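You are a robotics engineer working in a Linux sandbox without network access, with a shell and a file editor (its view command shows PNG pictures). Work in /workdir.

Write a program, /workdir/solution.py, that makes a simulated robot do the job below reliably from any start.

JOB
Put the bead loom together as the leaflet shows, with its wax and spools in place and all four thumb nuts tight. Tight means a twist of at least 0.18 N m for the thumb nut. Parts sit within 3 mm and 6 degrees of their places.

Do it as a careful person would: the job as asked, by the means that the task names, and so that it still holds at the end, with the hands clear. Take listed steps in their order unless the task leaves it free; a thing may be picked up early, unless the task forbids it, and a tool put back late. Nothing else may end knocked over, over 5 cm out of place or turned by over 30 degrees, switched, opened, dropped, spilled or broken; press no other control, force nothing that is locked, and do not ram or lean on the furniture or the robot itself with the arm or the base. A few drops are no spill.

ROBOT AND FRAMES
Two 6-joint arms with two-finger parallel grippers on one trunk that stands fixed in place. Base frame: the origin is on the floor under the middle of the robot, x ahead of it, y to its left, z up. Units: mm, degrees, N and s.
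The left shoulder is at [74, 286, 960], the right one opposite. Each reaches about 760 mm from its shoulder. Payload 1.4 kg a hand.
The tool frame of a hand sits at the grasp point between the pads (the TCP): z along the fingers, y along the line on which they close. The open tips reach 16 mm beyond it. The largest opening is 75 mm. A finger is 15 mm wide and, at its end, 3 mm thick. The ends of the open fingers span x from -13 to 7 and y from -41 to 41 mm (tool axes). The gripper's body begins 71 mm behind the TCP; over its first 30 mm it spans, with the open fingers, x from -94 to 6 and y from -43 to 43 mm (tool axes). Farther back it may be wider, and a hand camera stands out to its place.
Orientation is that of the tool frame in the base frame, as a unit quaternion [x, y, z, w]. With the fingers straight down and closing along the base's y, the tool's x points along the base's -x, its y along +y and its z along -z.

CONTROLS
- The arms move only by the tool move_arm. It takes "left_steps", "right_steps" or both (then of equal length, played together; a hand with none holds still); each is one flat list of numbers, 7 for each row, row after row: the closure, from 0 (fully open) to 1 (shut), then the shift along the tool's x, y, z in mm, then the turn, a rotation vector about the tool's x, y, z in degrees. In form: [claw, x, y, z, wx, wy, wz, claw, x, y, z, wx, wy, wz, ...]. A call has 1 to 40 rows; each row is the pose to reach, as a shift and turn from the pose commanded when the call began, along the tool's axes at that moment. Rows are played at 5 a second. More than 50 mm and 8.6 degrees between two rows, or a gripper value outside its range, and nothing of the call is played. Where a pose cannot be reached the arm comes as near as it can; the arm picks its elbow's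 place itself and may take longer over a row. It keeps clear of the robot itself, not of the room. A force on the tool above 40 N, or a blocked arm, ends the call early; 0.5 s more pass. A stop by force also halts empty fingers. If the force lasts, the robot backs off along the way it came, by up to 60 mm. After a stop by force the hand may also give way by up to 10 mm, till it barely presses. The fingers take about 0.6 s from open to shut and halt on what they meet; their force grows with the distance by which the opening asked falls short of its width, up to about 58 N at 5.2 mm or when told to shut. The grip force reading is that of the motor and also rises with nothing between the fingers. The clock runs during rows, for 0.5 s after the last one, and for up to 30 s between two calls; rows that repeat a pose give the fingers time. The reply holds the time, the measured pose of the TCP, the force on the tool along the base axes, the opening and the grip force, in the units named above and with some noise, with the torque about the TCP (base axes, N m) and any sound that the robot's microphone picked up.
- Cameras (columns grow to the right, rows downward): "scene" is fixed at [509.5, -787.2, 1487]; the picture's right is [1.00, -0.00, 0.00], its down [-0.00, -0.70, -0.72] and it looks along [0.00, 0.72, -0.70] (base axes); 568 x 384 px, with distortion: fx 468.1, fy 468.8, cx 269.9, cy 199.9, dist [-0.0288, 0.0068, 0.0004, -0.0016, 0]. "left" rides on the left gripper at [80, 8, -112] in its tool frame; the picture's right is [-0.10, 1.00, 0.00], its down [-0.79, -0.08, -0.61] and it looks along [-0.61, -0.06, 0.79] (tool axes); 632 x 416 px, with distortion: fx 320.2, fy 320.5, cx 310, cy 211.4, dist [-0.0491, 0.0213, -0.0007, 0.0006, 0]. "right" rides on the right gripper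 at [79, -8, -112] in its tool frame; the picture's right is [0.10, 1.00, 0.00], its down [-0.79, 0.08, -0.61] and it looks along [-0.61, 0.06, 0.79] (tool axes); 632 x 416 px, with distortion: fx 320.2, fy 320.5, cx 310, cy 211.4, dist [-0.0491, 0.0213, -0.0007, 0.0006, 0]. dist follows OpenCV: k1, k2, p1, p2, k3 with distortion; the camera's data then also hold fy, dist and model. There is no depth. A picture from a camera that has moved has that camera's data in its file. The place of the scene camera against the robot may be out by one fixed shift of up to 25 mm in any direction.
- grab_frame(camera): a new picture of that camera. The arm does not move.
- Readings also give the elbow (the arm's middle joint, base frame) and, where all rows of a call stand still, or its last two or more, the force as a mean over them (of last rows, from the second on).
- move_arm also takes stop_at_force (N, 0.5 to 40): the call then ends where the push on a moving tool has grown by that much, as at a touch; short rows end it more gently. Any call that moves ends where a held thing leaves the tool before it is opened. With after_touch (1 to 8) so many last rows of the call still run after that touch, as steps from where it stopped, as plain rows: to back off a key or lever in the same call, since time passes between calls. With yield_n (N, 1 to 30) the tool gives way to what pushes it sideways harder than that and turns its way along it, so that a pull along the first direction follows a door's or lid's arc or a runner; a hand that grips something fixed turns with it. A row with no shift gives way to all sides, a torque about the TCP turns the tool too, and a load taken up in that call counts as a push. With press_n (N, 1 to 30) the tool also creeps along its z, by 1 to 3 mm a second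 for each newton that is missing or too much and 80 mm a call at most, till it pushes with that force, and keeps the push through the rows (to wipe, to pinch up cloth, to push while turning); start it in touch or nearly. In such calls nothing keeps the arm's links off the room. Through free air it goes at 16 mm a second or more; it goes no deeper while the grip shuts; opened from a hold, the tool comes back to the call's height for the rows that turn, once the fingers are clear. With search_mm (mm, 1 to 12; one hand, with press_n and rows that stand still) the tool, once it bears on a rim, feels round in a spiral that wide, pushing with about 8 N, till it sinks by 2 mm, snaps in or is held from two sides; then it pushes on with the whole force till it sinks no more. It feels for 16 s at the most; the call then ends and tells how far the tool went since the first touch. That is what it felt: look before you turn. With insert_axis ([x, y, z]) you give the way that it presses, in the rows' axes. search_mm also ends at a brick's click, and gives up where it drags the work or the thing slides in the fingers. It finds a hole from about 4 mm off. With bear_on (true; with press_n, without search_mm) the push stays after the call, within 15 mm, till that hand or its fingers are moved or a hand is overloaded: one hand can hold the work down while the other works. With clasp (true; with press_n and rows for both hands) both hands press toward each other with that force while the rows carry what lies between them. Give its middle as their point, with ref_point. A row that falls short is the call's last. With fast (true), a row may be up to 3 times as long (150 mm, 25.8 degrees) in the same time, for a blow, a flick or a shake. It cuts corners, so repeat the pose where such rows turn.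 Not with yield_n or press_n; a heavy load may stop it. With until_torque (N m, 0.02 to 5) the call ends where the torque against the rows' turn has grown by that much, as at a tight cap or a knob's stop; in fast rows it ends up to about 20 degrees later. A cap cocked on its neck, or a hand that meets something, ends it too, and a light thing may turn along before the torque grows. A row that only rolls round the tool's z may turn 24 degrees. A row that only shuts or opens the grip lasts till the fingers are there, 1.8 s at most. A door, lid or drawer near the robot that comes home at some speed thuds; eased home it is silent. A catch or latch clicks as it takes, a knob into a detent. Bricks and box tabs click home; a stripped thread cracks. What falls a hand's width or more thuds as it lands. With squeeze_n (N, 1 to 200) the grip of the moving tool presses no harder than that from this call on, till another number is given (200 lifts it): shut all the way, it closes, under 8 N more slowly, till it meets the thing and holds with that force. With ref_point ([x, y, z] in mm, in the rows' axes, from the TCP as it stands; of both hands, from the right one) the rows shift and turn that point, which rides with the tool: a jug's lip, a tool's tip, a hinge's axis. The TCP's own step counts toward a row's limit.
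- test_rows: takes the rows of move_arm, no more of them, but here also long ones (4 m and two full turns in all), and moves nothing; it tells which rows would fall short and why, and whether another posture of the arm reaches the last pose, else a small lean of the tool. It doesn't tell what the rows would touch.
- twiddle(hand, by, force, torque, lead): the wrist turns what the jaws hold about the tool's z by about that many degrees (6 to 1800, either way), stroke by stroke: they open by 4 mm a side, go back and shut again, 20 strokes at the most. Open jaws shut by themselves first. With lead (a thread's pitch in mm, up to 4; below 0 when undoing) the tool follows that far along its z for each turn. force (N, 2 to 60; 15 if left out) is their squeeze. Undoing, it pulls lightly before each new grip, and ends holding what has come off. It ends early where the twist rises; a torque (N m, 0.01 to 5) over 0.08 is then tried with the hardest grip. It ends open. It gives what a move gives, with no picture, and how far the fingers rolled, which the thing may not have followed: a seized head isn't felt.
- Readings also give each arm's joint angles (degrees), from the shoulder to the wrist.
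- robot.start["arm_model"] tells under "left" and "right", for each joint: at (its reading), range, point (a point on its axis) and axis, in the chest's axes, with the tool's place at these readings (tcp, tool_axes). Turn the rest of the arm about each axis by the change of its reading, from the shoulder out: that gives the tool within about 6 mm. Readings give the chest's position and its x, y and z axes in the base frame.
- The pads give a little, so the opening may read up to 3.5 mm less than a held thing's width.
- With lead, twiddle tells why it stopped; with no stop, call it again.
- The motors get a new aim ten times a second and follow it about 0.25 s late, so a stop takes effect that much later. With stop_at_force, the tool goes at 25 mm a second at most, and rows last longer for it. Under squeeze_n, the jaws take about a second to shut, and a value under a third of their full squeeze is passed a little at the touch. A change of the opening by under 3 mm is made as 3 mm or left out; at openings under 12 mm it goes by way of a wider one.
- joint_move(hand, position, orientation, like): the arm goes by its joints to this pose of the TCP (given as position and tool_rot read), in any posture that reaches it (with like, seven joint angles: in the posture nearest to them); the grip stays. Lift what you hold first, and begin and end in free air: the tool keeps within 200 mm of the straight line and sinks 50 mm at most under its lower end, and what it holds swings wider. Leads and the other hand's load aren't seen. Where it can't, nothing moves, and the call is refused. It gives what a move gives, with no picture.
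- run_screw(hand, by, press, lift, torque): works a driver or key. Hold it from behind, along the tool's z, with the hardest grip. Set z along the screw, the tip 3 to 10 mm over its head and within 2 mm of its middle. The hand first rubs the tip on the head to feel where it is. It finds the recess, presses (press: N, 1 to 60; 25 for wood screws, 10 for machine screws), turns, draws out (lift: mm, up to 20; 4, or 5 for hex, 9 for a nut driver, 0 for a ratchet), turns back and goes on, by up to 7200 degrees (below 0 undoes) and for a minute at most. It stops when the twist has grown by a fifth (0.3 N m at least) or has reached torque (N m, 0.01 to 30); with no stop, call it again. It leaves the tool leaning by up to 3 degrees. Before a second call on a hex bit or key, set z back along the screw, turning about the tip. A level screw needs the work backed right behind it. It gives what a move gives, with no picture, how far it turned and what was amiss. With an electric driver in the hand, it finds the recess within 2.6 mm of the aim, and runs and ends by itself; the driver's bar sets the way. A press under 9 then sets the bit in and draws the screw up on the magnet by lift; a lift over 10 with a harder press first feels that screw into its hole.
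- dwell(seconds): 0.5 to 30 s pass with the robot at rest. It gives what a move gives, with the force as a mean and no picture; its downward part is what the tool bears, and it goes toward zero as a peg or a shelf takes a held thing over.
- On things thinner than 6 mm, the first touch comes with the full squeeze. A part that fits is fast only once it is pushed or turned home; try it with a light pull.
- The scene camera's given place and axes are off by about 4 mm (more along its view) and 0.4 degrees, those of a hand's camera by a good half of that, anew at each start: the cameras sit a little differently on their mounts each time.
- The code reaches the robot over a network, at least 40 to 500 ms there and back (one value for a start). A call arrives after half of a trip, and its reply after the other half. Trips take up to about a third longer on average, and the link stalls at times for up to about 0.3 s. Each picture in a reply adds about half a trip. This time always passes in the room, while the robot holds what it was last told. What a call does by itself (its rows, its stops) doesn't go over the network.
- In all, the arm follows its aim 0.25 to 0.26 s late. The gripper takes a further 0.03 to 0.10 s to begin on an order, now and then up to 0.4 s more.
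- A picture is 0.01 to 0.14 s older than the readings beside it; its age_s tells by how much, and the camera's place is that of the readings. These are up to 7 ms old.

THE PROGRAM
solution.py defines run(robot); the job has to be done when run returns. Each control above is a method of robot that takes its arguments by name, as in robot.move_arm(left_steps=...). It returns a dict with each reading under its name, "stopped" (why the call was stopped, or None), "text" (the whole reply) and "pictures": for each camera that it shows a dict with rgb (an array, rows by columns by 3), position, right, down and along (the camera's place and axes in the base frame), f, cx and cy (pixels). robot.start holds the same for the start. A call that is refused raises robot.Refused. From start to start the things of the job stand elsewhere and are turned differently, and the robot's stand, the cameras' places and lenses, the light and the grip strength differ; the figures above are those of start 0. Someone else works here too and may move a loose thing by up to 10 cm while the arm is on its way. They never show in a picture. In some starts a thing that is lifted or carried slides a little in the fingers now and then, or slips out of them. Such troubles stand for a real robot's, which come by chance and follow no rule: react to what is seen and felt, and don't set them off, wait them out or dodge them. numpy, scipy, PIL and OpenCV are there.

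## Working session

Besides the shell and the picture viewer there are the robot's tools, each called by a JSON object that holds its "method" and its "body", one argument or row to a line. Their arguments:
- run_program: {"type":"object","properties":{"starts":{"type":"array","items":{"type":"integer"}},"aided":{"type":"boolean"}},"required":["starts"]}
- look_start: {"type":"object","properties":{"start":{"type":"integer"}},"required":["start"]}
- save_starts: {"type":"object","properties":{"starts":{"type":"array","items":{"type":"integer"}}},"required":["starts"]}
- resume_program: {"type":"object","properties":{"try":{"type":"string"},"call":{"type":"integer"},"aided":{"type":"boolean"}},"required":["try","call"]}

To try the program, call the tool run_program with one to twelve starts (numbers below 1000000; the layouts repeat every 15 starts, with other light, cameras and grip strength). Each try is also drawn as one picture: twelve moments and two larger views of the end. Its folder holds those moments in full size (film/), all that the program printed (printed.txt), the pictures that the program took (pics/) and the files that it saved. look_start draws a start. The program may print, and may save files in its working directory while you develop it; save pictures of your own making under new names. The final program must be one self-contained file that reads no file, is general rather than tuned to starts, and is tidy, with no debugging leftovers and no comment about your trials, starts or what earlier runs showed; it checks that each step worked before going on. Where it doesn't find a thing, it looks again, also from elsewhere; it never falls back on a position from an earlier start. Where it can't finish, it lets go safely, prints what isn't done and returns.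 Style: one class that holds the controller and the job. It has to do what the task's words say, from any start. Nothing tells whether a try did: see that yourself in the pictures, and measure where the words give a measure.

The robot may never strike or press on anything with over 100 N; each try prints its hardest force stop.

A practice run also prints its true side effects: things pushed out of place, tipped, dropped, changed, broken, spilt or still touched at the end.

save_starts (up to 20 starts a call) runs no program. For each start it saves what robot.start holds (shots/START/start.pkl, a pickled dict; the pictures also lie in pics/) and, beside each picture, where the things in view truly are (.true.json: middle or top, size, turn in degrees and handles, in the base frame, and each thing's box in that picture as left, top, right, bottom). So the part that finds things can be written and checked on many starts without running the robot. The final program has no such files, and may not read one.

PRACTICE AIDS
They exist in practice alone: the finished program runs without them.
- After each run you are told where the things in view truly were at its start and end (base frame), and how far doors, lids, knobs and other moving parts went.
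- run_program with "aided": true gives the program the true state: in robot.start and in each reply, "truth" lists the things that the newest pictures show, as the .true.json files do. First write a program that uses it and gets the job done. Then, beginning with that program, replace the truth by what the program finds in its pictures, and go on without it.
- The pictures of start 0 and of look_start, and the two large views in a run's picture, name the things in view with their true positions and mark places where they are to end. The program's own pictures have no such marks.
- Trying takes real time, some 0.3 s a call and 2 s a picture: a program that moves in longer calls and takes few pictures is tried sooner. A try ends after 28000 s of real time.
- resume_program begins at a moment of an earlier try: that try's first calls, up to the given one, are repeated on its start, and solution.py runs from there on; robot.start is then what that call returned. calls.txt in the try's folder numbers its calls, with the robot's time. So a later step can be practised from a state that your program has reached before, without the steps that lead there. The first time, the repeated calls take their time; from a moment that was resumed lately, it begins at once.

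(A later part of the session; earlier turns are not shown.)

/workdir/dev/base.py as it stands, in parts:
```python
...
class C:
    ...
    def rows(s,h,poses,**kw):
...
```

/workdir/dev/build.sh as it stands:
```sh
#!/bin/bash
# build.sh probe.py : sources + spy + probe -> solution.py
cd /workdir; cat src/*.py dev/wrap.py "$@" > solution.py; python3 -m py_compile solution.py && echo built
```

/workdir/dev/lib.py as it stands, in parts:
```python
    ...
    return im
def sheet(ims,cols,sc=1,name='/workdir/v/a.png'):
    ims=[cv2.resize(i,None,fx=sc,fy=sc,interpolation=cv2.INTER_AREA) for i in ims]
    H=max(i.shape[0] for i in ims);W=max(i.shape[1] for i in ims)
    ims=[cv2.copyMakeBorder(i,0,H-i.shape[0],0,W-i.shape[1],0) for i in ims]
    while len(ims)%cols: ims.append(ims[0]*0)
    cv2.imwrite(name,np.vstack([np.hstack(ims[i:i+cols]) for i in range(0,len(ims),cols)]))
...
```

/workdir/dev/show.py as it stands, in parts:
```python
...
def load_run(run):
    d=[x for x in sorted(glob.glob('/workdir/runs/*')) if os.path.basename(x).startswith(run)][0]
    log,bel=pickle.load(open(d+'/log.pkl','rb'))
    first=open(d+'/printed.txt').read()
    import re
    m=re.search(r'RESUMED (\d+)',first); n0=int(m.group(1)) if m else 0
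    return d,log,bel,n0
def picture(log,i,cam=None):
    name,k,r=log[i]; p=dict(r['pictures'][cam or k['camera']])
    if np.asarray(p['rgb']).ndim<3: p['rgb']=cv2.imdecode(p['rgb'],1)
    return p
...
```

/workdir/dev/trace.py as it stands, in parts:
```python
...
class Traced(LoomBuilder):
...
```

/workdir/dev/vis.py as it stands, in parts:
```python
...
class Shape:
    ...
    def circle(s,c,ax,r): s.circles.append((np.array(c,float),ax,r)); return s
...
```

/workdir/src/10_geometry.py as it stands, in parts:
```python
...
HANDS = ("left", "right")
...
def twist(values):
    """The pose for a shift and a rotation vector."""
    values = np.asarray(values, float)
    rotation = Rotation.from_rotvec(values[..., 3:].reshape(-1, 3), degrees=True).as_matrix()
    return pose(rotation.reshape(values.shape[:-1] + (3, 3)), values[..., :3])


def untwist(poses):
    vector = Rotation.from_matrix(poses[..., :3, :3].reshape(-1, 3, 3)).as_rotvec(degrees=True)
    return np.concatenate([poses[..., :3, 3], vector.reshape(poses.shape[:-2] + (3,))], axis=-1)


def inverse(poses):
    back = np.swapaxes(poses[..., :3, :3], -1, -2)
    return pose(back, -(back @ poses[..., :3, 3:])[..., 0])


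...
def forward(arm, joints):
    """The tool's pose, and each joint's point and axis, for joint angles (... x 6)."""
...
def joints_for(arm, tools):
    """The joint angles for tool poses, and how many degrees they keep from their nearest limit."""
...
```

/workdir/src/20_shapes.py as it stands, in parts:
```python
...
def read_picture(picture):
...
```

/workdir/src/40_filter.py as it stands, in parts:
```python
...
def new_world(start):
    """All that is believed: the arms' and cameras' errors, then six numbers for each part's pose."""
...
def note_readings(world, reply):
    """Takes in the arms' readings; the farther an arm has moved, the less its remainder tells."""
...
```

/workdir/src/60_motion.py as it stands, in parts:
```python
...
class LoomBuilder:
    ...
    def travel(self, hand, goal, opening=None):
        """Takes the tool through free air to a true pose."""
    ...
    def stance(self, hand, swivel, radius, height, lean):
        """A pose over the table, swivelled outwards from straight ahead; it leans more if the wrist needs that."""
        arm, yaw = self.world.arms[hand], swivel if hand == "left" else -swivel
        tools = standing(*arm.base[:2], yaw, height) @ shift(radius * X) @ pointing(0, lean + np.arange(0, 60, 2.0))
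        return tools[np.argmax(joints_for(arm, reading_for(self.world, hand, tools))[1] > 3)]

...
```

View /workdir/runs/015_start5/film.png

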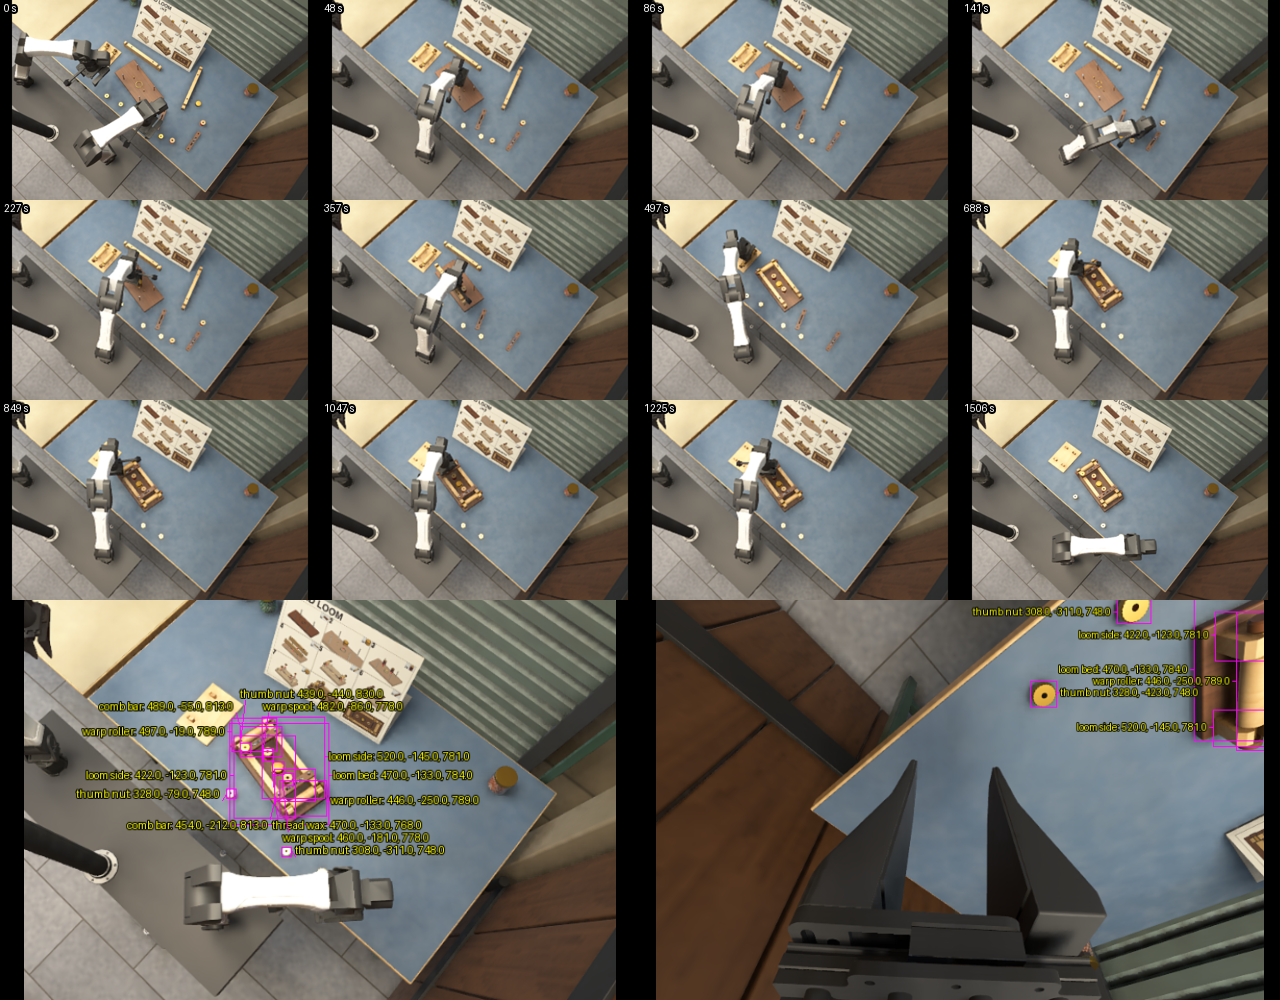

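```bash
cd /workdir && awk -F'[][ ]' '($2>=23 && $2<=48)||($2>=93&&$2<=138)' runs/015_start5/printed.txt | cut -c1-200
```

```text
[23 39s]   reached sid75 spo72 wax72 err [-1.1 -0.1 -3.3]
[26 43s]     load 0.73/111* 0.75/110 0.75/110  in hand [ 1.7  0.   5.3  0.1 -0.7 -0. ] rel [292.6 204.2  22.2] a0.4 bed None ([606.0, -461.0, 789.0], -80.0, 1)
[26 43s]   taken, width 31.2 ([606.0, -461.0, 789.0], -80.0, 1)
[28 48s]     load 0.74/110* 0.74/110 0.74/110  in hand [ 1.6  0.1  5.4  0.1 -0.5 -0. ] rel [ 7.  -0.6 33.2] a0.2 bed 0.47 ([470.0, -136.0, 799.0], -50.0, 1)
[30 54s]       settled in 2 F [-1.0, 0.2, -0.3]
[31 54s]     load 0.75/110* 0.76/109 0.75/109  in hand [ 1.4  0.   5.4  0.  -0.2 -0. ] rel [ 0.4 -0.2 11.1] a0.3 bed 0.44 ([472.0, -130.0, 777.0], -50.0, 1)
[32 56s]       down shake 0.0 [-1.1  0.2  8.4] a0.5 F [1.0, 0.5, 0.1] ([473.0, -129.0, 775.0], -50.0, 0)
[33 57s]       down shake 0.0 [-2.5  3.4  6.5] a1.2 F [-1.7, 0.3, 6.8] ([476.0, -128.0, 774.0], -50.0, 1)
[34 60s]       down shake 0.7 [-4.5  3.8  6.7] a1.6 F [-2.3, -1.2, 3.7] ([477.0, -127.0, 774.0], -49.0, 1)
[35 62s]       down shake 1.2 [-5.   7.1  6.5] a2.0 F [-2.7, -1.7, 5.1] ([480.0, -126.0, 774.0], -49.0, 1)
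[36 64s]       down shake 1.8 [-7.9  8.9  6.5] a2.5 F [3.4, 0.5, 3.8] ([483.0, -126.0, 774.0], -49.0, 0)
[36 64s]   LOWER FAILED
[38 66s]     load 0.71/109 0.74/109* 0.74/108  in hand [ 0.8  0.1  5.6 -0.   1.9  0. ] rel [-10.7  10.2  20.5] a0.3 bed 0.64 ([481.0, -126.0, 788.0], -49.0, 0)
[40 70s]     load 0.75/109* 0.76/108 0.76/108  in hand [ 0.5  0.1  5.7 -0.   2.1  0. ] rel [-1.3 -1.  12.3] a0.2 bed 0.66 ([469.0, -132.0, 780.0], -50.0, 1)
[42 73s]     load 0.76/109* 0.76/108 0.75/109  in hand [ 0.4  0.   5.8 -0.   2.2  0. ] rel [-1.2  0.2 13.1] a0.2 bed 0.65 ([470.0, -133.0, 781.0], -50.0, 1)
[43 75s]       down shake 0.0 [-1.7  1.6 11.1] a0.3 F [-0.8, -0.4, -1.6] ([471.0, -132.0, 779.0], -50.0, 0)
[44 77s]       down shake 0.0 [-1.4  1.1  3.7] a0.3 F [-3.2, -1.4, 2.9] ([471.0, -133.0, 772.0], -50.0, 0)
[45 79s]       down shake 0.7 [-1.6  0.8  3.4] a0.1 F [-3.1, -0.9, 3.4] ([471.0, -133.0, 772.0], -49.0, 0)
[46 82s]       down shake 1.2 [-1.4  0.8  3.1] a0.3 F [4.5, 1.5, 3.1] ([471.0, -133.0, 772.0], -49.0, 1)
[47 84s]       down shake 1.8 [-1.1  1.   2.8] a0.3 F [-0.7, 0.0, 5.6] ([471.0, -133.0, 772.0], -49.0, 1)
[47 84s]   LOWER FAILED
[93 161s]     load 0.70/121* 0.68/121 0.70/121  in hand [ 0.8  0.2  0.7  0.1 -1.1 -0. ] rel [351.6  19.2  29. ] a0.5 bed None ([413.0, -478.0, 795.0], -79.0, 1)
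[93 161s]   taken, width 31.0 ([413.0, -478.0, 795.0], -79.0, 1)
[95 166s]     load 0.69/122* 0.70/121 0.67/121  in hand [ 0.8  0.2  0.8  0.2 -1.5  0. ] rel [-3.9  0.2 32.7] a0.5 bed 0.71 ([471.0, -130.0, 799.0], -25.0, 0)
[98 174s]       settled in 3 F [-1.8, -1.5, 0.6]
[99 174s]     load 0.66/123* 0.66/121 0.68/120  in hand [ 0.8  0.2  0.7  0.2 -1.7  0. ] rel [ 0.9  0.2 12.4] a0.2 bed 0.71 ([470.0, -134.0, 779.0], -25.0, 1)
[100 176s]       down shake 0.0 [ 0.3  1.4 10.7] a0.3 F [8.1, 4.1, -1.3] ([471.0, -134.0, 777.0], -25.0, 1)
[101 178s]       down shake 0.0 [0.3 0.5 3.6] a0.2 F [-0.5, 0.4, 1.4] ([470.0, -134.0, 771.0], -25.0, 1)
[102 181s]       down shake 0.7 [-0.1  0.4  0.6] a0.2 F [-1.0, -0.8, 1.1] ([470.0, -133.0, 768.0], -25.0, 1)
[103 181s]     load 0.59/123 0.62/121* 0.63/119  in hand [-1.  -0.2  2.2  0.6  1.2 -0. ] rel [1.1 2.  2.8] a3.0 bed 0.71 ([470.0, -133.0, 768.0], -25.0, 1)
[103 181s]   LOWER FAILED
[105 183s]     load 0.66/121* 0.68/120 0.67/120  in hand [-0.  -0.1  1.5  1.   0.9 -0. ] rel [ 1.9 -0.5 18.9] a2.9 bed 0.71 ([468.0, -134.0, 785.0], -25.0, 1)
[108 191s]       settled in 3 F [-8.0, -3.1, -0.5]
[109 191s]     load 0.69/121* 0.67/120 0.69/121  in hand [ 0.3 -0.   1.1  1.1  0.6 -0. ] rel [ 0.6  0.1 10.7] a0.3 bed 0.70 ([469.0, -134.0, 777.0], -25.0, 2)
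[110 193s]       down shake 0.0 [-1.   0.9  8.3] a0.4 F [-6.9, -3.4, 1.1] ([471.0, -133.0, 775.0], -25.0, 2)
[111 195s]       down shake 0.0 [-3.6  1.1  6.3] a0.7 F [3.0, 0.3, 2.6] ([471.0, -131.0, 774.0], -25.0, 3)
[112 197s]       down shake 0.7 [-2.6  1.7  6. ] a0.7 F [0.1, -1.2, 4.1] ([472.0, -131.0, 774.0], -25.0, 2)
[113 199s]       down shake 1.2 [-3.4  1.1  5.5] a1.0 F [-7.4, -4.8, 5.7] ([472.0, -131.0, 773.0], -25.0, 2)
[114 201s]       down shake 1.8 [-2.1  2.3  5.3] a1.1 F [-3.0, 0.1, 5.0] ([472.0, -131.0, 773.0], -24.0, 3)
[114 201s]   LOWER FAILED
[116 203s]     load 0.69/119* 0.71/119 0.70/119  in hand [ 0.6 -0.   1.   1.2  0.4 -0. ] rel [-2.5  1.6 20.9] a0.8 bed 0.71 ([472.0, -131.0, 788.0], -24.0, 3)
[119 211s]       settled in 3 F [-8.6, -5.0, 0.2]
[120 211s]     load 0.67/120 0.69/119* 0.69/119  in hand [ 1.1  0.   0.5  1.3 -0.4 -0. ] rel [ 0.3 -2.   9.6] a0.9 bed 0.72 ([468.0, -134.0, 777.0], -24.0, 2)
[122 214s]     load 0.67/121* 0.68/119 0.68/119  in hand [ 1.1  0.1  0.4  1.3 -0.3 -0. ] rel [ 0.6  0.7 11.9] a0.2 bed 0.72 ([470.0, -134.0, 779.0], -24.0, 2)
[123 217s]       down shake 0.0 [-0.9  3.2 10.5] a0.5 F [0.7, 0.1, 0.8] ([473.0, -133.0, 779.0], -24.0, 3)
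[124 218s]       down shake 0.0 [-1.9  3.   5.4] a0.7 F [4.7, 1.8, 3.5] ([473.0, -133.0, 774.0], -24.0, 3)
[125 220s]       down shake 0.7 [-1.   3.2  5.3] a1.0 F [0.9, 0.2, 3.4] ([473.0, -133.0, 774.0], -24.0, 3)
[126 223s]       down shake 1.2 [-0.8  3.9  4.8] a1.1 F [-3.1, -0.4, 3.5] ([474.0, -133.0, 774.0], -25.0, 3)
[127 225s]       down shake 1.8 [-1.1  4.1  4.3] a1.1 F [-2.8, -1.8, 5.6] ([474.0, -133.0, 774.0], -24.0, 3)
[127 225s]   LOWER FAILED
[129 227s]     load 0.67/120* 0.68/119 0.69/120  in hand [ 1.   0.1  0.6  1.3 -0.  -0. ] rel [-0.6  3.4 22. ] a1.1 bed 0.72 ([473.0, -134.0, 789.0], -24.0, 3)
[131 232s]       settled in 2 F [-1.5, -1.7, -0.6]
[132 232s]     load 0.69/120* 0.68/119 0.68/119  in hand [ 0.9  0.1  0.5  1.3  0.2 -0. ] rel [-0.3 -1.  11.8] a0.1 bed 0.71 ([469.0, -133.0, 779.0], -24.0, 2)
[133 234s]       down shake 0.0 [-1.6  0.4  9.2] a0.2 F [2.8, 1.8, 1.9] ([471.0, -132.0, 778.0], -24.0, 2)
[134 236s]       down shake 0.0 [-0.   0.3 -0.1] a0.2 F [-5.7, -2.1, 3.2] ([470.0, -133.0, 768.0], -24.0, 2)
[135 236s]     load 0.62/119* 0.64/119 0.63/122  in hand [ 1.2  0.1  0.4  1.4  0.2 -0. ] rel [-1.  -0.2  0.7] a0.1 bed 0.70 ([470.0, -133.0, 768.0], -24.0, 2)
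[138 240s]   released bed72 res70 sid76 wax71 nut71 ([470.0, -133.0, 768.0], -24.0, 0) bed [([470.0, -133.0, 784.0], -102.0, 0)]
[138 240s] CHECKPOINT spool
[138 240s] TAKE spool right cost 1.0 lean 0 grip [-3.  0. 35.] askew  at [ 352. -481.  740.] -> seat [49.  0.] true ([534.0, -549.0, 760.0], 95.0, 0)
```

```bash
cd /workdir && awk -F'[][ ]' '($2>=344 && $2<=408)' runs/015_start5/printed.txt | cut -c1-200
```

```text
[344 585s]     load 0.68/228* 0.69/230 0.69/230  in hand [ 0.  -0.2  1.  -0.3  0.1 -0.5] rel [  51.5 -520.8  -27. ] a17.0 bed 0.75 ([424.0, -573.0, 785.0], -85.0, 1)
[344 585s]   taken, width 21.0 ([424.0, -573.0, 785.0], -85.0, 1)
[346 590s]     load 0.63/230* 0.64/228 0.63/229  in hand [-0.2 -0.2  1.3 -0.5  0.2 -0.5] rel [ 1.  -1.7 56.4] a0.3 bed 0.66 ([488.0, -57.0, 869.0], -102.0, 1)
[348 596s]       settled in 2 F [1.1, 0.9, -0.2]
[349 596s]     load 0.68/231* 0.68/230 0.67/229  in hand [-0.2 -0.2  1.1 -0.6  0.2 -0.5] rel [-0.2  2.1 31.3] a0.4 bed 0.64 ([488.0, -53.0, 844.0], -102.0, 1)
[351 602s]       settled in 2 F [2.5, 1.1, 0.6]
[352 602s]     load 0.67/230* 0.67/228 0.67/228  in hand [-0.2 -0.2  1.2 -0.6  0.2 -0.5] rel [ 0.8 -0.2 32.1] a0.3 bed 0.67 ([488.0, -56.0, 845.0], -103.0, 1)
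[353 604s]       down shake 0.0 [ 0.9  0.4 28.2] a0.5 F [1.8, 1.1, 1.0] ([488.0, -56.0, 841.0], -103.0, 1)
[354 605s]       down shake 0.0 [ 1.5  2.3 23.9] a0.9 F [-0.8, 0.1, 2.3] ([490.0, -55.0, 837.0], -103.0, 1)
[355 608s]       down shake 0.7 [ 1.6  2.3 23.9] a1.0 F [-2.2, -1.9, 0.6] ([490.0, -54.0, 837.0], -102.0, 2)
[356 610s]       down shake 1.2 [ 2.3  1.8 23.7] a1.1 F [-0.4, -0.1, 2.4] ([490.0, -54.0, 837.0], -102.0, 2)
[357 612s]       down shake 1.8 [ 2.3  2.4 23.1] a1.2 F [-3.0, -1.4, 1.1] ([490.0, -54.0, 837.0], -102.0, 2)
[357 612s]   LOWER FAILED
[359 614s]     load 0.65/228* 0.65/228 0.66/228  in hand [-0.3 -0.2  1.2 -0.7  0.7 -0.5] rel [ 3.4  1.9 41.2] a0.8 bed 0.65 ([491.0, -54.0, 854.0], -102.0, 1)
[361 618s]     load 0.65/227* 0.65/227 0.66/228  in hand [-0.4 -0.3  1.2 -0.7  0.8 -0.4] rel [ 0.5 -1.2 32.5] a0.2 bed 0.67 ([488.0, -57.0, 845.0], -102.0, 1)
[363 621s]     load 0.65/228* 0.65/227 0.65/229  in hand [-0.4 -0.3  1.2 -0.8  0.8 -0.4] rel [-0.  -0.3 32.8] a0.3 bed 0.66 ([487.0, -56.0, 845.0], -102.0, 1)
[364 623s]       down shake 0.0 [ 0.8  0.2 30. ] a0.4 F [0.8, 0.9, 0.2] ([488.0, -55.0, 843.0], -102.0, 1)
[365 624s]       down shake 0.0 [ 1.1  0.9 23.3] a0.5 F [7.1, 4.2, 2.2] ([488.0, -55.0, 836.0], -102.0, 1)
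[366 627s]       down shake 0.7 [ 0.2  1.1 18.9] a0.3 F [-11.8, -7.9, -1.2] ([488.0, -55.0, 832.0], -102.0, 1)
[367 627s]     load 0.71/227* 0.70/227 0.71/228  in hand [-0.5 -0.3  1.3 -0.8  0.9 -0.4] rel [ 0.   0.5 19.9] a0.3 bed 0.68 ([488.0, -55.0, 832.0], -102.0, 1)
[368 629s]       down shake 0.0 [ 0.2  1.2 18.5] a0.2 F [7.3, 4.5, -0.1] ([488.0, -55.0, 830.0], -103.0, 1)
[369 631s]       down shake 0.7 [ 0.6  0.3 13. ] a0.2 F [0.6, 0.0, -0.6] ([488.0, -55.0, 825.0], -102.0, 1)
[370 631s]     load 0.68/228* 0.69/226 0.68/227  in hand [-0.5 -0.3  1.3 -0.8  0.9 -0.4] rel [ 0.9  0.7 12.7] a0.1 bed 0.64 ([488.0, -55.0, 825.0], -102.0, 1)
[371 634s]       down shake 0.0 [0.7 1.1 3.4] a0.3 F [-7.6, -4.8, 0.7] ([488.0, -55.0, 817.0], -102.0, 1)
[372 636s]       down shake 0.7 [1.1 0.9 0.4] a0.2 F [1.6, 1.9, 0.8] ([488.0, -55.0, 813.0], -102.0, 1)
[373 636s]     load 0.66/211 0.68/209* 0.67/208  in hand [-0.8 -0.2  1.5 -0.9  1.1 -0.3] rel [0.8 0.8 0.6] a0.1 bed 0.59 ([488.0, -55.0, 813.0], -102.0, 1)
[376 640s]   released bed59 res71 sid69 sid69 com69 com64 rol56 rol71 spo66 spo66 wax68 ([488.0, -55.0, 813.0], -102.0, 0) bed [([470.0, -133.0, 784.0], -102.0, 0)]
[376 640s] CHECKPOINT nut
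[376 640s] TAKE nut right cost 1.1 lean 0 grip [-3.  0. 22.] askew  at [ 318. -128.  740.] -> seat [-80. -50.] true ([316.0, -134.0, 748.0], 73.0, 0)
[380 652s]       settled in 2 F [0.8, 0.7, 0.0]
[384 656s]   reached bed69 res80 sid64 com82 rol53 nut74 nut62 err [-1.3 -1.9 -1. ]
[387 660s]     load 0.65/72 0.72/71* 0.73/71  in hand [-1.8 -0.   1.6 -0.2  2.4  0. ] rel [ 117.5 -102.2  -36.7] a2.5 bed 0.70 ([314.0, -136.0, 792.0], 73.0, 0)
[387 660s]   taken, width 26.0 ([314.0, -136.0, 792.0], 73.0, 0)
[389 663s]     load 0.69/71* 0.70/71 0.69/71  in hand [-2.  -0.1  1.8 -0.5  2.6  0. ] rel [-2.9  1.  37.9] a1.1 bed 0.75 ([440.0, -42.0, 867.0], 91.0, 2)
[391 669s]       settled in 2 F [4.7, 5.2, -0.2]
[392 669s]     load 0.67/71* 0.65/70 0.68/72  in hand [-2.2 -0.1  1.9 -0.8  2.7  0. ] rel [-0.3  1.3 15.6] a0.3 bed None ([440.0, -44.0, 844.0], 91.0, 3)
[394 672s]     load 0.66/71* 0.66/71 0.67/70  in hand [-2.3 -0.2  2.1 -1.1  2.8  0. ] rel [ 0.7  1.4 14.7] a0.2 bed None ([439.0, -45.0, 843.0], 91.0, 3)
[396 676s]     load 0.65/71* 0.66/71 0.67/72  in hand [-2.4 -0.2  2.2 -1.2  2.8  0. ] rel [ 0.2  1.4 16.6] a0.1 bed 0.52 ([439.0, -45.0, 845.0], 91.0, 3)
[397 678s]       down shake 0.0 [ 0.5  1.  12.5] a0.1 F [-0.7, -0.8, 0.0] ([439.0, -45.0, 841.0], 91.0, 3)
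[398 679s]       down shake 0.0 [1.  2.6 7.8] a0.3 F [0.7, 1.1, 1.8] ([440.0, -44.0, 837.0], 91.0, 3)
[399 679s]     load 0.70/71* 0.70/71 0.71/71  in hand [-2.5 -0.3  2.3 -1.3  2.9  0. ] rel [-0.3  2.   8.6] a0.5 bed None ([440.0, -44.0, 837.0], 91.0, 3)
[400 681s]       down shake 0.0 [0.7 1.8 4.2] a0.4 F [5.4, 4.7, 1.2] ([439.0, -45.0, 833.0], 91.0, 3)
[401 684s]       down shake 0.7 [0.7 0.5 1.6] a0.2 F [-0.1, -0.3, 0.8] ([439.0, -45.0, 830.0], 92.0, 0)
[402 686s]       down shake 1.2 [1.1 1.4 1.8] a0.3 F [6.9, 6.8, 2.7] ([439.0, -45.0, 830.0], 92.0, 0)
[403 688s]       down shake 1.8 [1.2 0.8 1. ] a0.3 F [-9.9, -7.0, 0.6] ([439.0, -44.0, 830.0], 91.0, 0)
[404 688s]     load 0.71/69 0.75/68* 0.75/69  in hand [-3.1 -0.3  2.5 -1.4  5.7  0. ] rel [0.6 0.8 2.3] a3.0 bed None ([439.0, -45.0, 830.0], 91.0, 0)
[407 692s]   released bed80 res81 sid75 sid58 com62 rol58 spo63 nut73 nut68 ([439.0, -45.0, 830.0], 92.0, 0) bed [([470.0, -133.0, 784.0], -103.0, 0)]
[408 695s] CHECKPOINT nut
[408 695s] TAKE nut right cost 4.8 lean 0 grip [-3.  0. 22.] askew  at [300. -33. 740.] -> seat [-80. -50.] true ([299.0, -40.0, 748.0], 18.0, 0)
```

```bash
cd /workdir/dev && cat > j1.py <<'EOF'
from show import *
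def moves(run):
    d,log,bel,n0=load_run(run); w=new_world(log[0][2]); aims=dict(w.read); out=[]
    for i,(n,k,r) in enumerate(log[1:],1):
        if n=='grab_frame':
            c=k['camera']
            if c in HANDS and out and out[-1].hand==c and out[-1].i==i-1: out[-1].later=joints_for(w.arms[c],read_picture(picture(log,i)).given@inverse(w.mounts[c]))[0]
            continue
        h=[h for h in HANDS if h+'_steps' in k][0]; rows=np.array(k[h+'_steps']).reshape(-1,7)
        P=np.concatenate([aims[h][None],aims[h]@twist(rows[:,1:])]); q0=joints_for(w.arms[h],w.read[h])[0]; note_readings(w,r); aims[h]=P[-1]
        stopped=r['stopped'] or 'out of reach' in r['text']
        if stopped: aims[h]=w.read[h]
        out.append(Record(i=i,hand=h,cmd=joints_for(w.arms[h],P)[0],q0=q0,q=np.delete(r[h+'_joint angles'],2),qr=joints_for(w.arms[h],w.read[h])[0],F=np.array(r[h+'_contact_force']),stopped=stopped,miss=w.read[h][:3,3]-P[-1][:3,3],later=None,t=r['clock'],k=k,P=P))
    return w,out
if __name__=='__main__':
    w,M=moves(sys.argv[1]); a,b=map(int,sys.argv[2:4])
    for m in M:
        if a<=m.i<=b:
            d=np.diff(m.cmd,axis=0); 
            print(m.i,len(d),'dq',(m.cmd[-1]-m.cmd[0]).round(1),'last',np.sign(d[-1].round(2)).astype(int),'q-cmd',(m.qr-m.cmd[-1]).round(2),'miss',m.miss.round(1),'F',m.F.round(),'' if m.later is None else (m.later-m.qr).round(1))
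EOF
python3 j1.py 015 93 135
```

```text
94 16 dq [ 49.7   8.1 -14.4   6.9  -1.1  -4.7] last [ 0  1 -1 -1  1  0] q-cmd [ 0.26  0.58 -0.75 -0.09  0.14  0.34] miss [ 2.1  3.  -1. ] F [-9. -5.  0.] [ 0.1 -0.1 -0.1  0.  -0.1 -0.1]
96 9 dq [ 0.2  1.8  1.9 -3.9  0.5  0.3] last [ 1  1 -1  1  1  1] q-cmd [-0.1   0.44 -0.22  0.2   0.    0.  ] miss [-0.4 -1.1 -2.4] F [-2. -0. -1.] 
97 8 dq [ 0.1  0.2 -0.7  0.4 -0.   0.2] last [ 1  1 -1  1  1  1] q-cmd [ 0.05  0.4  -0.34  0.    0.05  0.03] miss [ 0.7  0.6 -1.5] F [ 2.  1. -1.] 
98 8 dq [-0.1  0.1  0.1  0.2 -0.1 -0. ] last [ 1  1 -1  1  1  1] q-cmd [-0.01  0.4  -0.36  0.16  0.1  -0.07] miss [ 0.6 -0.1 -1.4] F [-2. -2.  1.] [ 0.  -0.1  0.1 -0.   0.  -0.1]
100 2 dq [ 0.1  0.5  0.5 -1.1  0.2  0.1] last [ 1  1  1 -1  1  1] q-cmd [-0.12 -0.2  -0.43  0.36  0.05 -0.03] miss [ 2.  -0.2  3.2] F [ 8.  4. -1.] 
101 4 dq [ 0.   1.   0.5 -1.5 -0.   0. ] last [ 0  1  1 -1  0  0] q-cmd [-0.05 -0.45 -0.49  0.81  0.01 -0.02] miss [1.1 0.1 5.1] F [-0.  0.  1.] 
102 8 dq [ 0.   0.1  0.  -0.2 -0.   0. ] last [ 1  1 -1  1  1  1] q-cmd [ 0.09 -0.06 -0.66  0.74  0.22  0.02] miss [1.1 0.6 3.2] F [-1. -1.  1.] [ 0.  -0.  -0.1  0.2 -0.1  0. ]
104 5 dq [ 0.  -2.6 -1.8  4.5  0.1 -0. ] last [ 0 -1 -1  1  1 -1] q-cmd [-0.06  0.69  0.14 -0.25  0.05  0.1 ] miss [-1.4 -1.4 -5.6] F [ 1. -0. -2.] [ 0.   0.  -0.  -0.1  0.  -0.1]
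106 8 dq [-1.  -0.1  2.6 -3.4 -2.6 -1. ] last [ 1  1 -1  1  1  1] q-cmd [ 0.02  0.37  0.38 -0.42  0.14  0.11] miss [-1.4 -1.  -4.1] F [ 1.  1. -1.] 
107 8 dq [ 0.   0.1 -0.7  0.4 -0.1 -0.1] last [ 1  1 -1  1  1  1] q-cmd [-0.15  0.42 -0.55  0.52  0.11 -0.19] miss [ 0.7 -1.3 -0.9] F [-2. -1. -1.] 
108 8 dq [ 0.2 -0.   0.9 -0.9  0.   0.3] last [ 1  1 -1  1  1  1] q-cmd [-0.38  0.52 -0.39  0.32  0.09 -0.06] miss [ 0.9 -3.1 -2.2] F [-8. -3. -0.] [ 0.1 -0.   0.   0.   0.  -0.1]
110 2 dq [ 0.3  0.3  0.5 -1.1  0.2 -0.1] last [ 1  1  1 -1  1 -1] q-cmd [-0.39  0.18 -0.35  0.21  0.04 -0.02] miss [ 1.9 -2.5  0.1] F [-7. -3.  1.] 
111 4 dq [ 0.   1.   0.5 -1.5 -0.   0. ] last [ 0  1  1 -1  0  0] q-cmd [-0.14 -0.51 -0.92  1.2   0.05  0.07] miss [ 2.4 -0.1  7.3] F [3. 0. 3.] 
112 8 dq [ 0.   0.1  0.  -0.2  0.   0. ] last [ 1  1 -1  1  1  1] q-cmd [-0.09 -0.45 -1.14  1.5   0.52  0.26] miss [ 2.8 -1.   8. ] F [ 0. -1.  4.] 
113 8 dq [ 0.   0.2  0.1 -0.3 -0.   0. ] last [ 1  1 -1  1  1  1] q-cmd [ 0.15 -0.85 -0.73  1.22  0.79  0.24] miss [ 2.2 -0.1  9.5] F [-7. -5.  6.] 
114 8 dq [ 0.   0.2  0.1 -0.3 -0.   0. ] last [ 1  1 -1  1  1  1] q-cmd [-0.12 -1.1  -0.74  1.38  0.72  0.23] miss [ 3.1 -1.7 11.3] F [-3.  0.  5.] 
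115 6 dq [ 0.2 -3.6 -1.6  4.3  0.6  0.3] last [ 1 -1 -1  1  1  1] q-cmd [-0.23  0.8  -0.23  0.08  0.19 -0.17] miss [ 0.1 -2.6 -4.8] F [ 1.  0. -1.] [-0.   0.1 -0.1 -0.  -0.  -0. ]
117 9 dq [-0.2  1.2  0.6 -1.1 -0.4 -0.3] last [ 1  1 -1  1  1  1] q-cmd [-0.01  0.25  0.02  0.03  0.06  0.17] miss [-0.9 -0.7 -1.9] F [-5. -3. -0.] 
118 8 dq [-0.4  0.3 -0.4  0.3  0.  -0.2] last [ 1  1 -1  1  1  1] q-cmd [-0.05  0.23 -0.47  0.19 -0.08  0.25] miss [1.2 0.5 0.2] F [ 0. -0. -1.] 
119 8 dq [ 0.   0.   0.5 -0.2  0.1 -0.1] last [ 1  1 -1  1  1  1] q-cmd [ 0.11  0.41 -0.14  0.24  0.    0.21] miss [-1.6  0.1 -2.5] F [-9. -5.  0.] [-0.1 -0.  -0.1  0.  -0.1 -0.2]
121 8 dq [ 0.1 -0.2 -0.3 -0.1  0.7  0.3] last [ 1  1 -1  1  1  1] q-cmd [-0.15  0.5  -0.25  0.34 -0.09 -0.25] miss [-0.7 -1.4 -2.8] F [ 2.  0. -1.] [ 0.  -0.1 -0.   0.   0.  -0. ]
123 2 dq [-0.1  0.5  0.5 -1.1 -0.1 -0.1] last [-1  1  1 -1 -1 -1] q-cmd [-0.04  0.07 -0.65  0.59  0.08 -0.19] miss [1.6 0.1 2.1] F [1. 0. 1.] 
124 4 dq [ 0.   1.   0.5 -1.5 -0.   0. ] last [ 0  1  1 -1  0  0] q-cmd [ 0.1  -0.43 -0.73  1.01  0.15 -0.05] miss [1.4 1.2 6. ] F [5. 2. 4.] 
125 8 dq [ 0.   0.1  0.  -0.2  0.   0. ] last [ 1  1 -1  1  1  1] q-cmd [ 0.09 -0.8  -0.21  0.6   0.4   0.1 ] miss [1.3 0.2 6.9] F [1. 0. 3.] 
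126 8 dq [ 0.   0.2  0.1 -0.3 -0.   0. ] last [ 1  1 -1  1  1  1] q-cmd [ 0.14 -0.83 -0.51  0.92  0.68  0.54] miss [ 1.8 -0.1  8.5] F [-3. -0.  4.] 
127 8 dq [ 0.   0.2  0.1 -0.3 -0.   0. ] last [ 1  1 -1  1  1  1] q-cmd [ 0.08 -1.01 -0.59  1.13  0.51  0.33] miss [ 2.1  0.1 10. ] F [-3. -2.  6.] 
128 6 dq [-0.1 -3.5 -1.8  4.2  0.5  0.1] last [-1 -1 -1  1  1  1] q-cmd [ 0.05  0.65 -0.01  0.12  0.    0.05] miss [-2.1 -0.6 -4.8] F [ 0.  0. -1.] [ 0.  -0.1  0.1 -0.1 -0.  -0. ]
130 9 dq [-0.1  1.3  0.6 -0.9 -0.7 -0.2] last [ 1  1 -1  1  1  1] q-cmd [ 0.01 -0.01  0.06  0.02  0.11  0.21] miss [-0.5 -0.5 -0.2] F [0. 0. 0.] 
131 8 dq [ 0.1  0.4 -0.2  0.2 -0.1 -0. ] last [ 1  1 -1  1  1  1] q-cmd [ 0.08  0.08  0.05  0.18 -0.08  0.09] miss [-1.6  0.2 -0.9] F [-2. -2. -1.] [-0.  -0.1  0.1 -0.1  0.  -0. ]
133 3 dq [-0.1  0.6  0.4 -1.  -0.2 -0.1] last [-1  1  1 -1 -1 -1] q-cmd [ 0.16 -0.26 -0.28  0.43  0.17  0.29] miss [0.2 0.9 3.1] F [3. 2. 2.] 
134 4 dq [ 0.   1.   0.5 -1.5 -0.   0. ] last [ 0  1  1 -1  0  0] q-cmd [ 0.06 -0.25 -0.2   0.54  0.28  0.29] miss [-0.2 -0.5  2.7] F [-6. -2.  3.] [-0.  -0.  -0.1  0.1 -0.1 -0.2]
```

```bash
cd /workdir/dev && cat > j2.py <<'EOF'
from j1 import *
import matplotlib; matplotlib.use('Agg'); import matplotlib.pyplot as plt
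w,M=moves(sys.argv[1]); M=[m for m in M if m.hand=='right' and not m.stopped and abs(m.F[2])<2.2]
fig,ax=plt.subplots(2,6,figsize=(18,8))
for m in M:
    shake=len(m.cmd)>7 and np.abs(m.cmd[-7]-m.cmd[-1]).max()<2 and np.abs(np.diff(np.sign(np.diff(m.cmd[-7:,3])))).sum()>8
    e=m.qr-m.cmd[-1]
    for j in range(6):
        # travel since last reversal, measured from the actual start
        c=np.r_[m.q0[j],m.cmd[1:,j]]; d=np.diff(c); k=len(d)-1
        while k>0 and abs(d[k])<1e-3: k-=1
        s=np.sign(d[k]); 
        while k>0 and d[k-1]*s>=0: k-=1
        tr=c[-1]-c[k]
        if shake: ax[1,j].plot(m.i,e[j],'.b')
        else: ax[0,j].plot(np.arcsinh(tr),e[j],'.',color='r' if abs(d[-1])>1.5 else 'b')
for a in ax.ravel(): a.grid(); a.set_ylim(-1.3,1.3)
plt.tight_layout(); plt.savefig('/workdir/v/a.png',dpi=75)
EOF
python3 j2.py 015
```

```text
Traceback (most recent call last):
  File "/workdir/dev/j2.py", line 2, in <module>
    import matplotlib; matplotlib.use('Agg'); import matplotlib.pyplot as plt
    ^^^^^^^^^^^^^^^^^
ModuleNotFoundError: No module named 'matplotlib'
```

View /workdir/v/a.png

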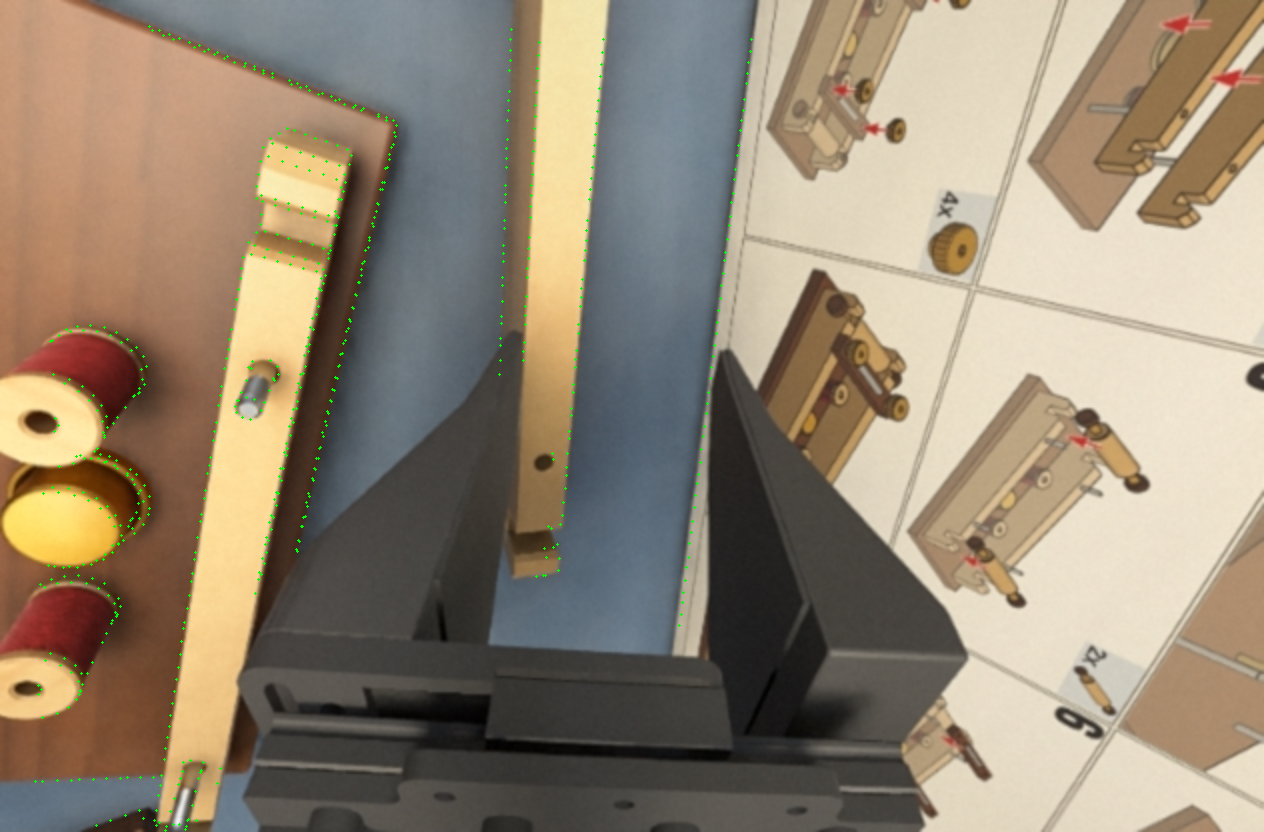

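```bash
cd /workdir/dev && cat > plot.py <<'EOF'
import numpy as np, cv2
class Ax:
    def __init__(s,xl,yl,W=300,H=260,title=''):
        s.xl,s.yl,s.W,s.H=xl,yl,W,H; s.im=np.full((H,W,3),255,np.uint8); cv2.rectangle(s.im,(0,0),(W-1,H-1),(0,0,0))
        for y in np.arange(np.ceil(yl[0]*2)/2,yl[1],.5 if yl[1]<3 else 2): cv2.line(s.im,s.p(xl[0],y),s.p(xl[1],y),(120,120,120) if y==0 else (220,220,220))
        cv2.line(s.im,s.p(0,yl[0]),s.p(0,yl[1]),(120,120,120)); cv2.putText(s.im,title,(4,14),0,.45,(0,0,0))
    def p(s,x,y): return int((x-s.xl[0])/(s.xl[1]-s.xl[0])*s.W),int((s.yl[1]-y)/(s.yl[1]-s.yl[0])*s.H)
    def dot(s,x,y,c=(255,0,0)): cv2.circle(s.im,s.p(x,y),2,c,-1)
    def line(s,x,y,c=(255,0,0)): cv2.polylines(s.im,[np.array([s.p(a,b) for a,b in zip(x,y)])],False,c,1,cv2.LINE_AA)
EOF
python3 - <<'EOF'
s=open('j2.py').read()
s=s.replace("import matplotlib; matplotlib.use('Agg'); import matplotlib.pyplot as plt","from plot import Ax")
s=s.replace("fig,ax=plt.subplots(2,6,figsize=(18,8))","ax=[[Ax((-4,4),(-1.3,1.3),230,title=f'j{j} vs travel') for j in range(6)],[Ax((0,860),(-1.3,1.3),230,title='after shake') for j in range(6)]]")
s=s.replace("ax[1,j].plot(m.i,e[j],'.b')","ax[1][j].dot(m.i,e[j])").replace("ax[0,j].plot(np.arcsinh(tr),e[j],'.',color='r' if abs(d[-1])>1.5 else 'b')","ax[0][j].dot(np.arcsinh(tr),e[j],(0,0,255) if abs(d[-1])>1.5 else (255,0,0))")
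s=s[:s.index('for a in ax.ravel')]+"sheet([a.im for r in ax for a in r],6)\n"
open('j2.py','w').write(s)
EOF
python3 j2.py 015
```

```text
(no output)
```

View /workdir/v/a.png

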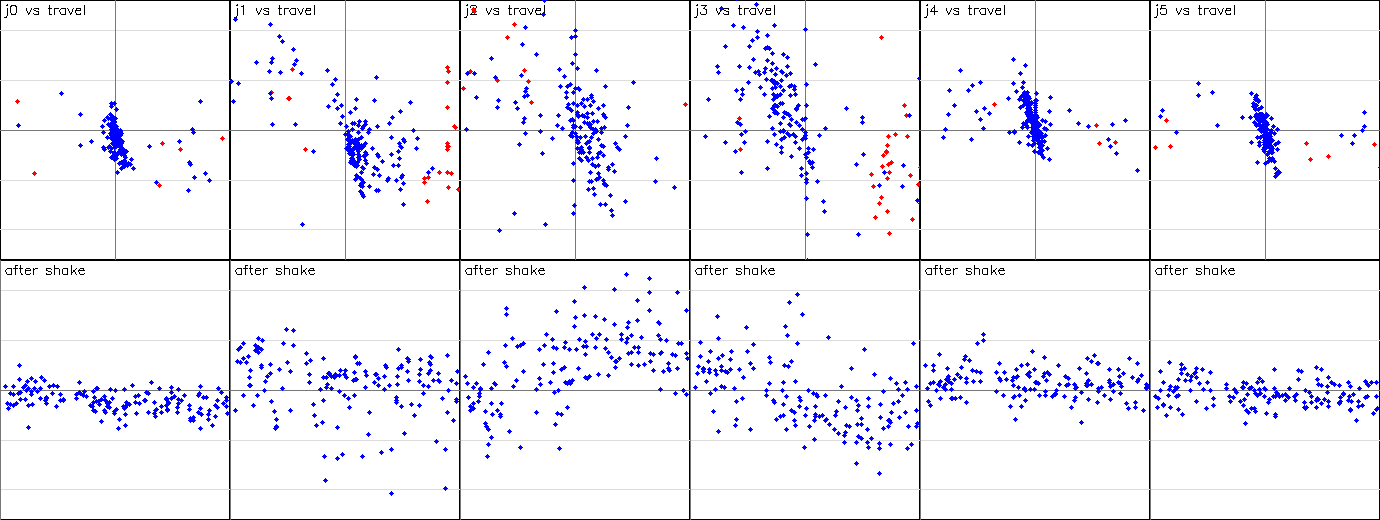

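```bash
cd /workdir && cat > dev/probe.py <<'EOF'
def main(robot):
    b=Traced(robot); w=b.world; out=[]
    for h in HANDS: b.travel(h,b.stance(h,0,400,900,10))
    Q={h:joints_for(w.arms[h],b.aims[h])[0] for h in HANDS}
    def go(tag,dqs):
        k={}
        for h in HANDS:
            P=forward(w.arms[h],Q[h]+np.array(dqs).reshape(-1,6))[0]
            k[h+'_steps']=np.c_[np.zeros(len(P)),untwist(inverse(b.aims[h])@P)].ravel().tolist(); b.aims[h]=P[-1]
        r=robot.move_arm(**k); note_readings(w,r)
        out.append((tag,np.array(dqs).reshape(-1,6),r['clock'],{h:(np.delete(r[h+'_joint angles'],2)-Q[h],w.read[h][:3,3]-b.aims[h][:3,3],r[h+'_contact_force']) for h in HANDS}))
    u=np.array([1,1,1,-1,1,1.])
    for i in range(3): go('hold',0*u)
    for a in (2,0):
        for i in range(5): go('step',a*u)
    for a in np.r_[0.15:1.4:.15,1.2:-.1:-.15]: go('stair',a*u)
    fine=np.array([1,-.8,.6,-.45,.3,-.15,0])
    S={'old':np.outer(fine,[.5,.5,-.6,1,1,1]),'old2':2*np.outer(fine,[.5,.5,-.6,1,1,1]),'slow':np.outer(np.repeat(fine,2)[:-1],[.6,.6,-.8,1,1,1]),'long':np.outer([(-1)**i*(1-i/13) for i in range(14)],[.8,.8,-1,1,1,1])}
    for name,s in S.items():
        for a in (2,-2,2,-2,2,-2):
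            go('away',a*u); go(name,np.vstack([0*u,s]))
    pickle.dump(out,open('probe.pkl','wb'))
EOF
dev/build.sh dev/trace.py dev/probe.py
```

```text
built
```

{"method": "run_program", "body": {
  "starts": [5,6]
}}

```text
start 5: the program ran to its end; ended at 124 s after 81 calls; force stops 0; side effects: none; picture: runs/016_start5/film.png
truly, at the start (base frame, mm): loom bed middle [470.0, -133.0, 784.0], turned -102.0 degrees; thread wax middle [609.0, -461.0, 750.0], turned -80.0 degrees; warp spool middle [348.0, -485.0, 760.0], turned 162.0 degrees; loom side middle [617.0, -28.0, 763.0], turned -87.0 degrees; warp roller middle [469.0, 175.0, 763.0], turned -87.0 degrees; comb bar middle [401.0, -360.0, 749.0], turned 109.0 degrees; warp spool middle [534.0, -549.0, 760.0], turned 95.0 degrees; loom side middle [655.0, -377.0, 763.0], turned 16.0 degrees; warp roller middle [472.0, 115.0, 763.0], turned -87.0 degrees; comb bar middle [425.0, -574.0, 749.0], turned -85.0 degrees; thumb nut middle [299.0, -40.0, 748.0], turned 18.0 degrees; thumb nut middle [308.0, -311.0, 748.0], turned -92.0 degrees; thumb nut middle [328.0, -423.0, 748.0], turned 82.0 degrees; thumb nut middle [316.0, -134.0, 748.0], turned 73.0 degrees; roller rest middle [470.0, 146.0, 753.0], turned -87.0 degrees
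truly, at the end (base frame, mm): loom bed middle [470.0, -133.0, 784.0], turned -102.0 degrees; thread wax middle [609.0, -461.0, 750.0], turned -80.0 degrees; warp spool middle [348.0, -485.0, 760.0], turned 162.0 degrees; loom side middle [617.0, -28.0, 763.0], turned -87.0 degrees; warp roller middle [469.0, 175.0, 763.0], turned -87.0 degrees; comb bar middle [401.0, -360.0, 749.0], turned 109.0 degrees; warp spool middle [534.0, -549.0, 760.0], turned 95.0 degrees; loom side middle [655.0, -377.0, 763.0], turned 16.0 degrees; warp roller middle [472.0, 115.0, 763.0], turned -87.0 degrees; comb bar middle [425.0, -574.0, 749.0], turned -85.0 degrees; thumb nut middle [299.0, -40.0, 748.0], turned 18.0 degrees; thumb nut middle [308.0, -311.0, 748.0], turned -92.0 degrees; thumb nut middle [328.0, -423.0, 748.0], turned 82.0 degrees; thumb nut middle [316.0, -134.0, 748.0], turned 73.0 degrees; roller rest middle [470.0, 146.0, 753.0], turned -87.0 degrees; leaflet middle [801.0, -81.0, 873.0], turned -83.0 degrees
real time 89 cpu 1

start 6: the program ran to its end; ended at 125 s after 81 calls; force stops 0; side effects: none; picture: runs/016_start6/film.png
truly, at the start (base frame, mm): loom bed middle [465.0, 147.0, 784.0], turned 90.0 degrees; thread wax middle [299.0, 181.0, 750.0], turned -136.0 degrees; warp spool middle [443.0, -202.0, 760.0], turned -39.0 degrees; loom side middle [633.0, 282.0, 763.0], turned -104.0 degrees; warp roller middle [477.0, 470.0, 763.0], turned -89.0 degrees; comb bar middle [450.0, -86.0, 749.0], turned -47.0 degrees; warp spool middle [336.0, -8.0, 760.0], turned -2.0 degrees; loom side middle [631.0, -14.0, 763.0], turned -94.0 degrees; warp roller middle [478.0, 410.0, 763.0], turned -89.0 degrees; comb bar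 middle [545.0, -173.0, 749.0], turned -16.0 degrees; thumb nut middle [264.0, -12.0, 748.0], turned 54.0 degrees; thumb nut middle [305.0, -77.0, 748.0], turned 151.0 degrees; thumb nut middle [299.0, 275.0, 748.0], turned 69.0 degrees; thumb nut middle [412.0, -276.0, 748.0], turned -105.0 degrees; roller rest middle [478.0, 441.0, 753.0], turned -89.0 degrees
truly, at the end (base frame, mm): loom bed middle [465.0, 147.0, 784.0], turned 90.0 degrees; thread wax middle [299.0, 181.0, 750.0], turned -136.0 degrees; warp spool middle [443.0, -202.0, 760.0], turned -39.0 degrees; loom side middle [633.0, 282.0, 763.0], turned -104.0 degrees; warp roller middle [477.0, 470.0, 763.0], turned -89.0 degrees; comb bar middle [450.0, -86.0, 749.0], turned -47.0 degrees; warp spool middle [336.0, -8.0, 760.0], turned -2.0 degrees; loom side middle [631.0, -14.0, 763.0], turned -94.0 degrees; warp roller middle [478.0, 410.0, 763.0], turned -89.0 degrees; comb bar middle [545.0, -173.0, 749.0], turned -16.0 degrees; thumb nut middle [264.0, -12.0, 748.0], turned 54.0 degrees; thumb nut middle [305.0, -77.0, 748.0], turned 151.0 degrees; thumb nut middle [299.0, 275.0, 748.0], turned 69.0 degrees; roller rest middle [478.0, 441.0, 753.0], turned -89.0 degrees; leaflet middle [804.0, 194.0, 873.0], turned -92.0 degrees; sealed bead pot middle [860.0, -340.0, 779.0], turned -90.0 degrees
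real time 88 cpu 1
```

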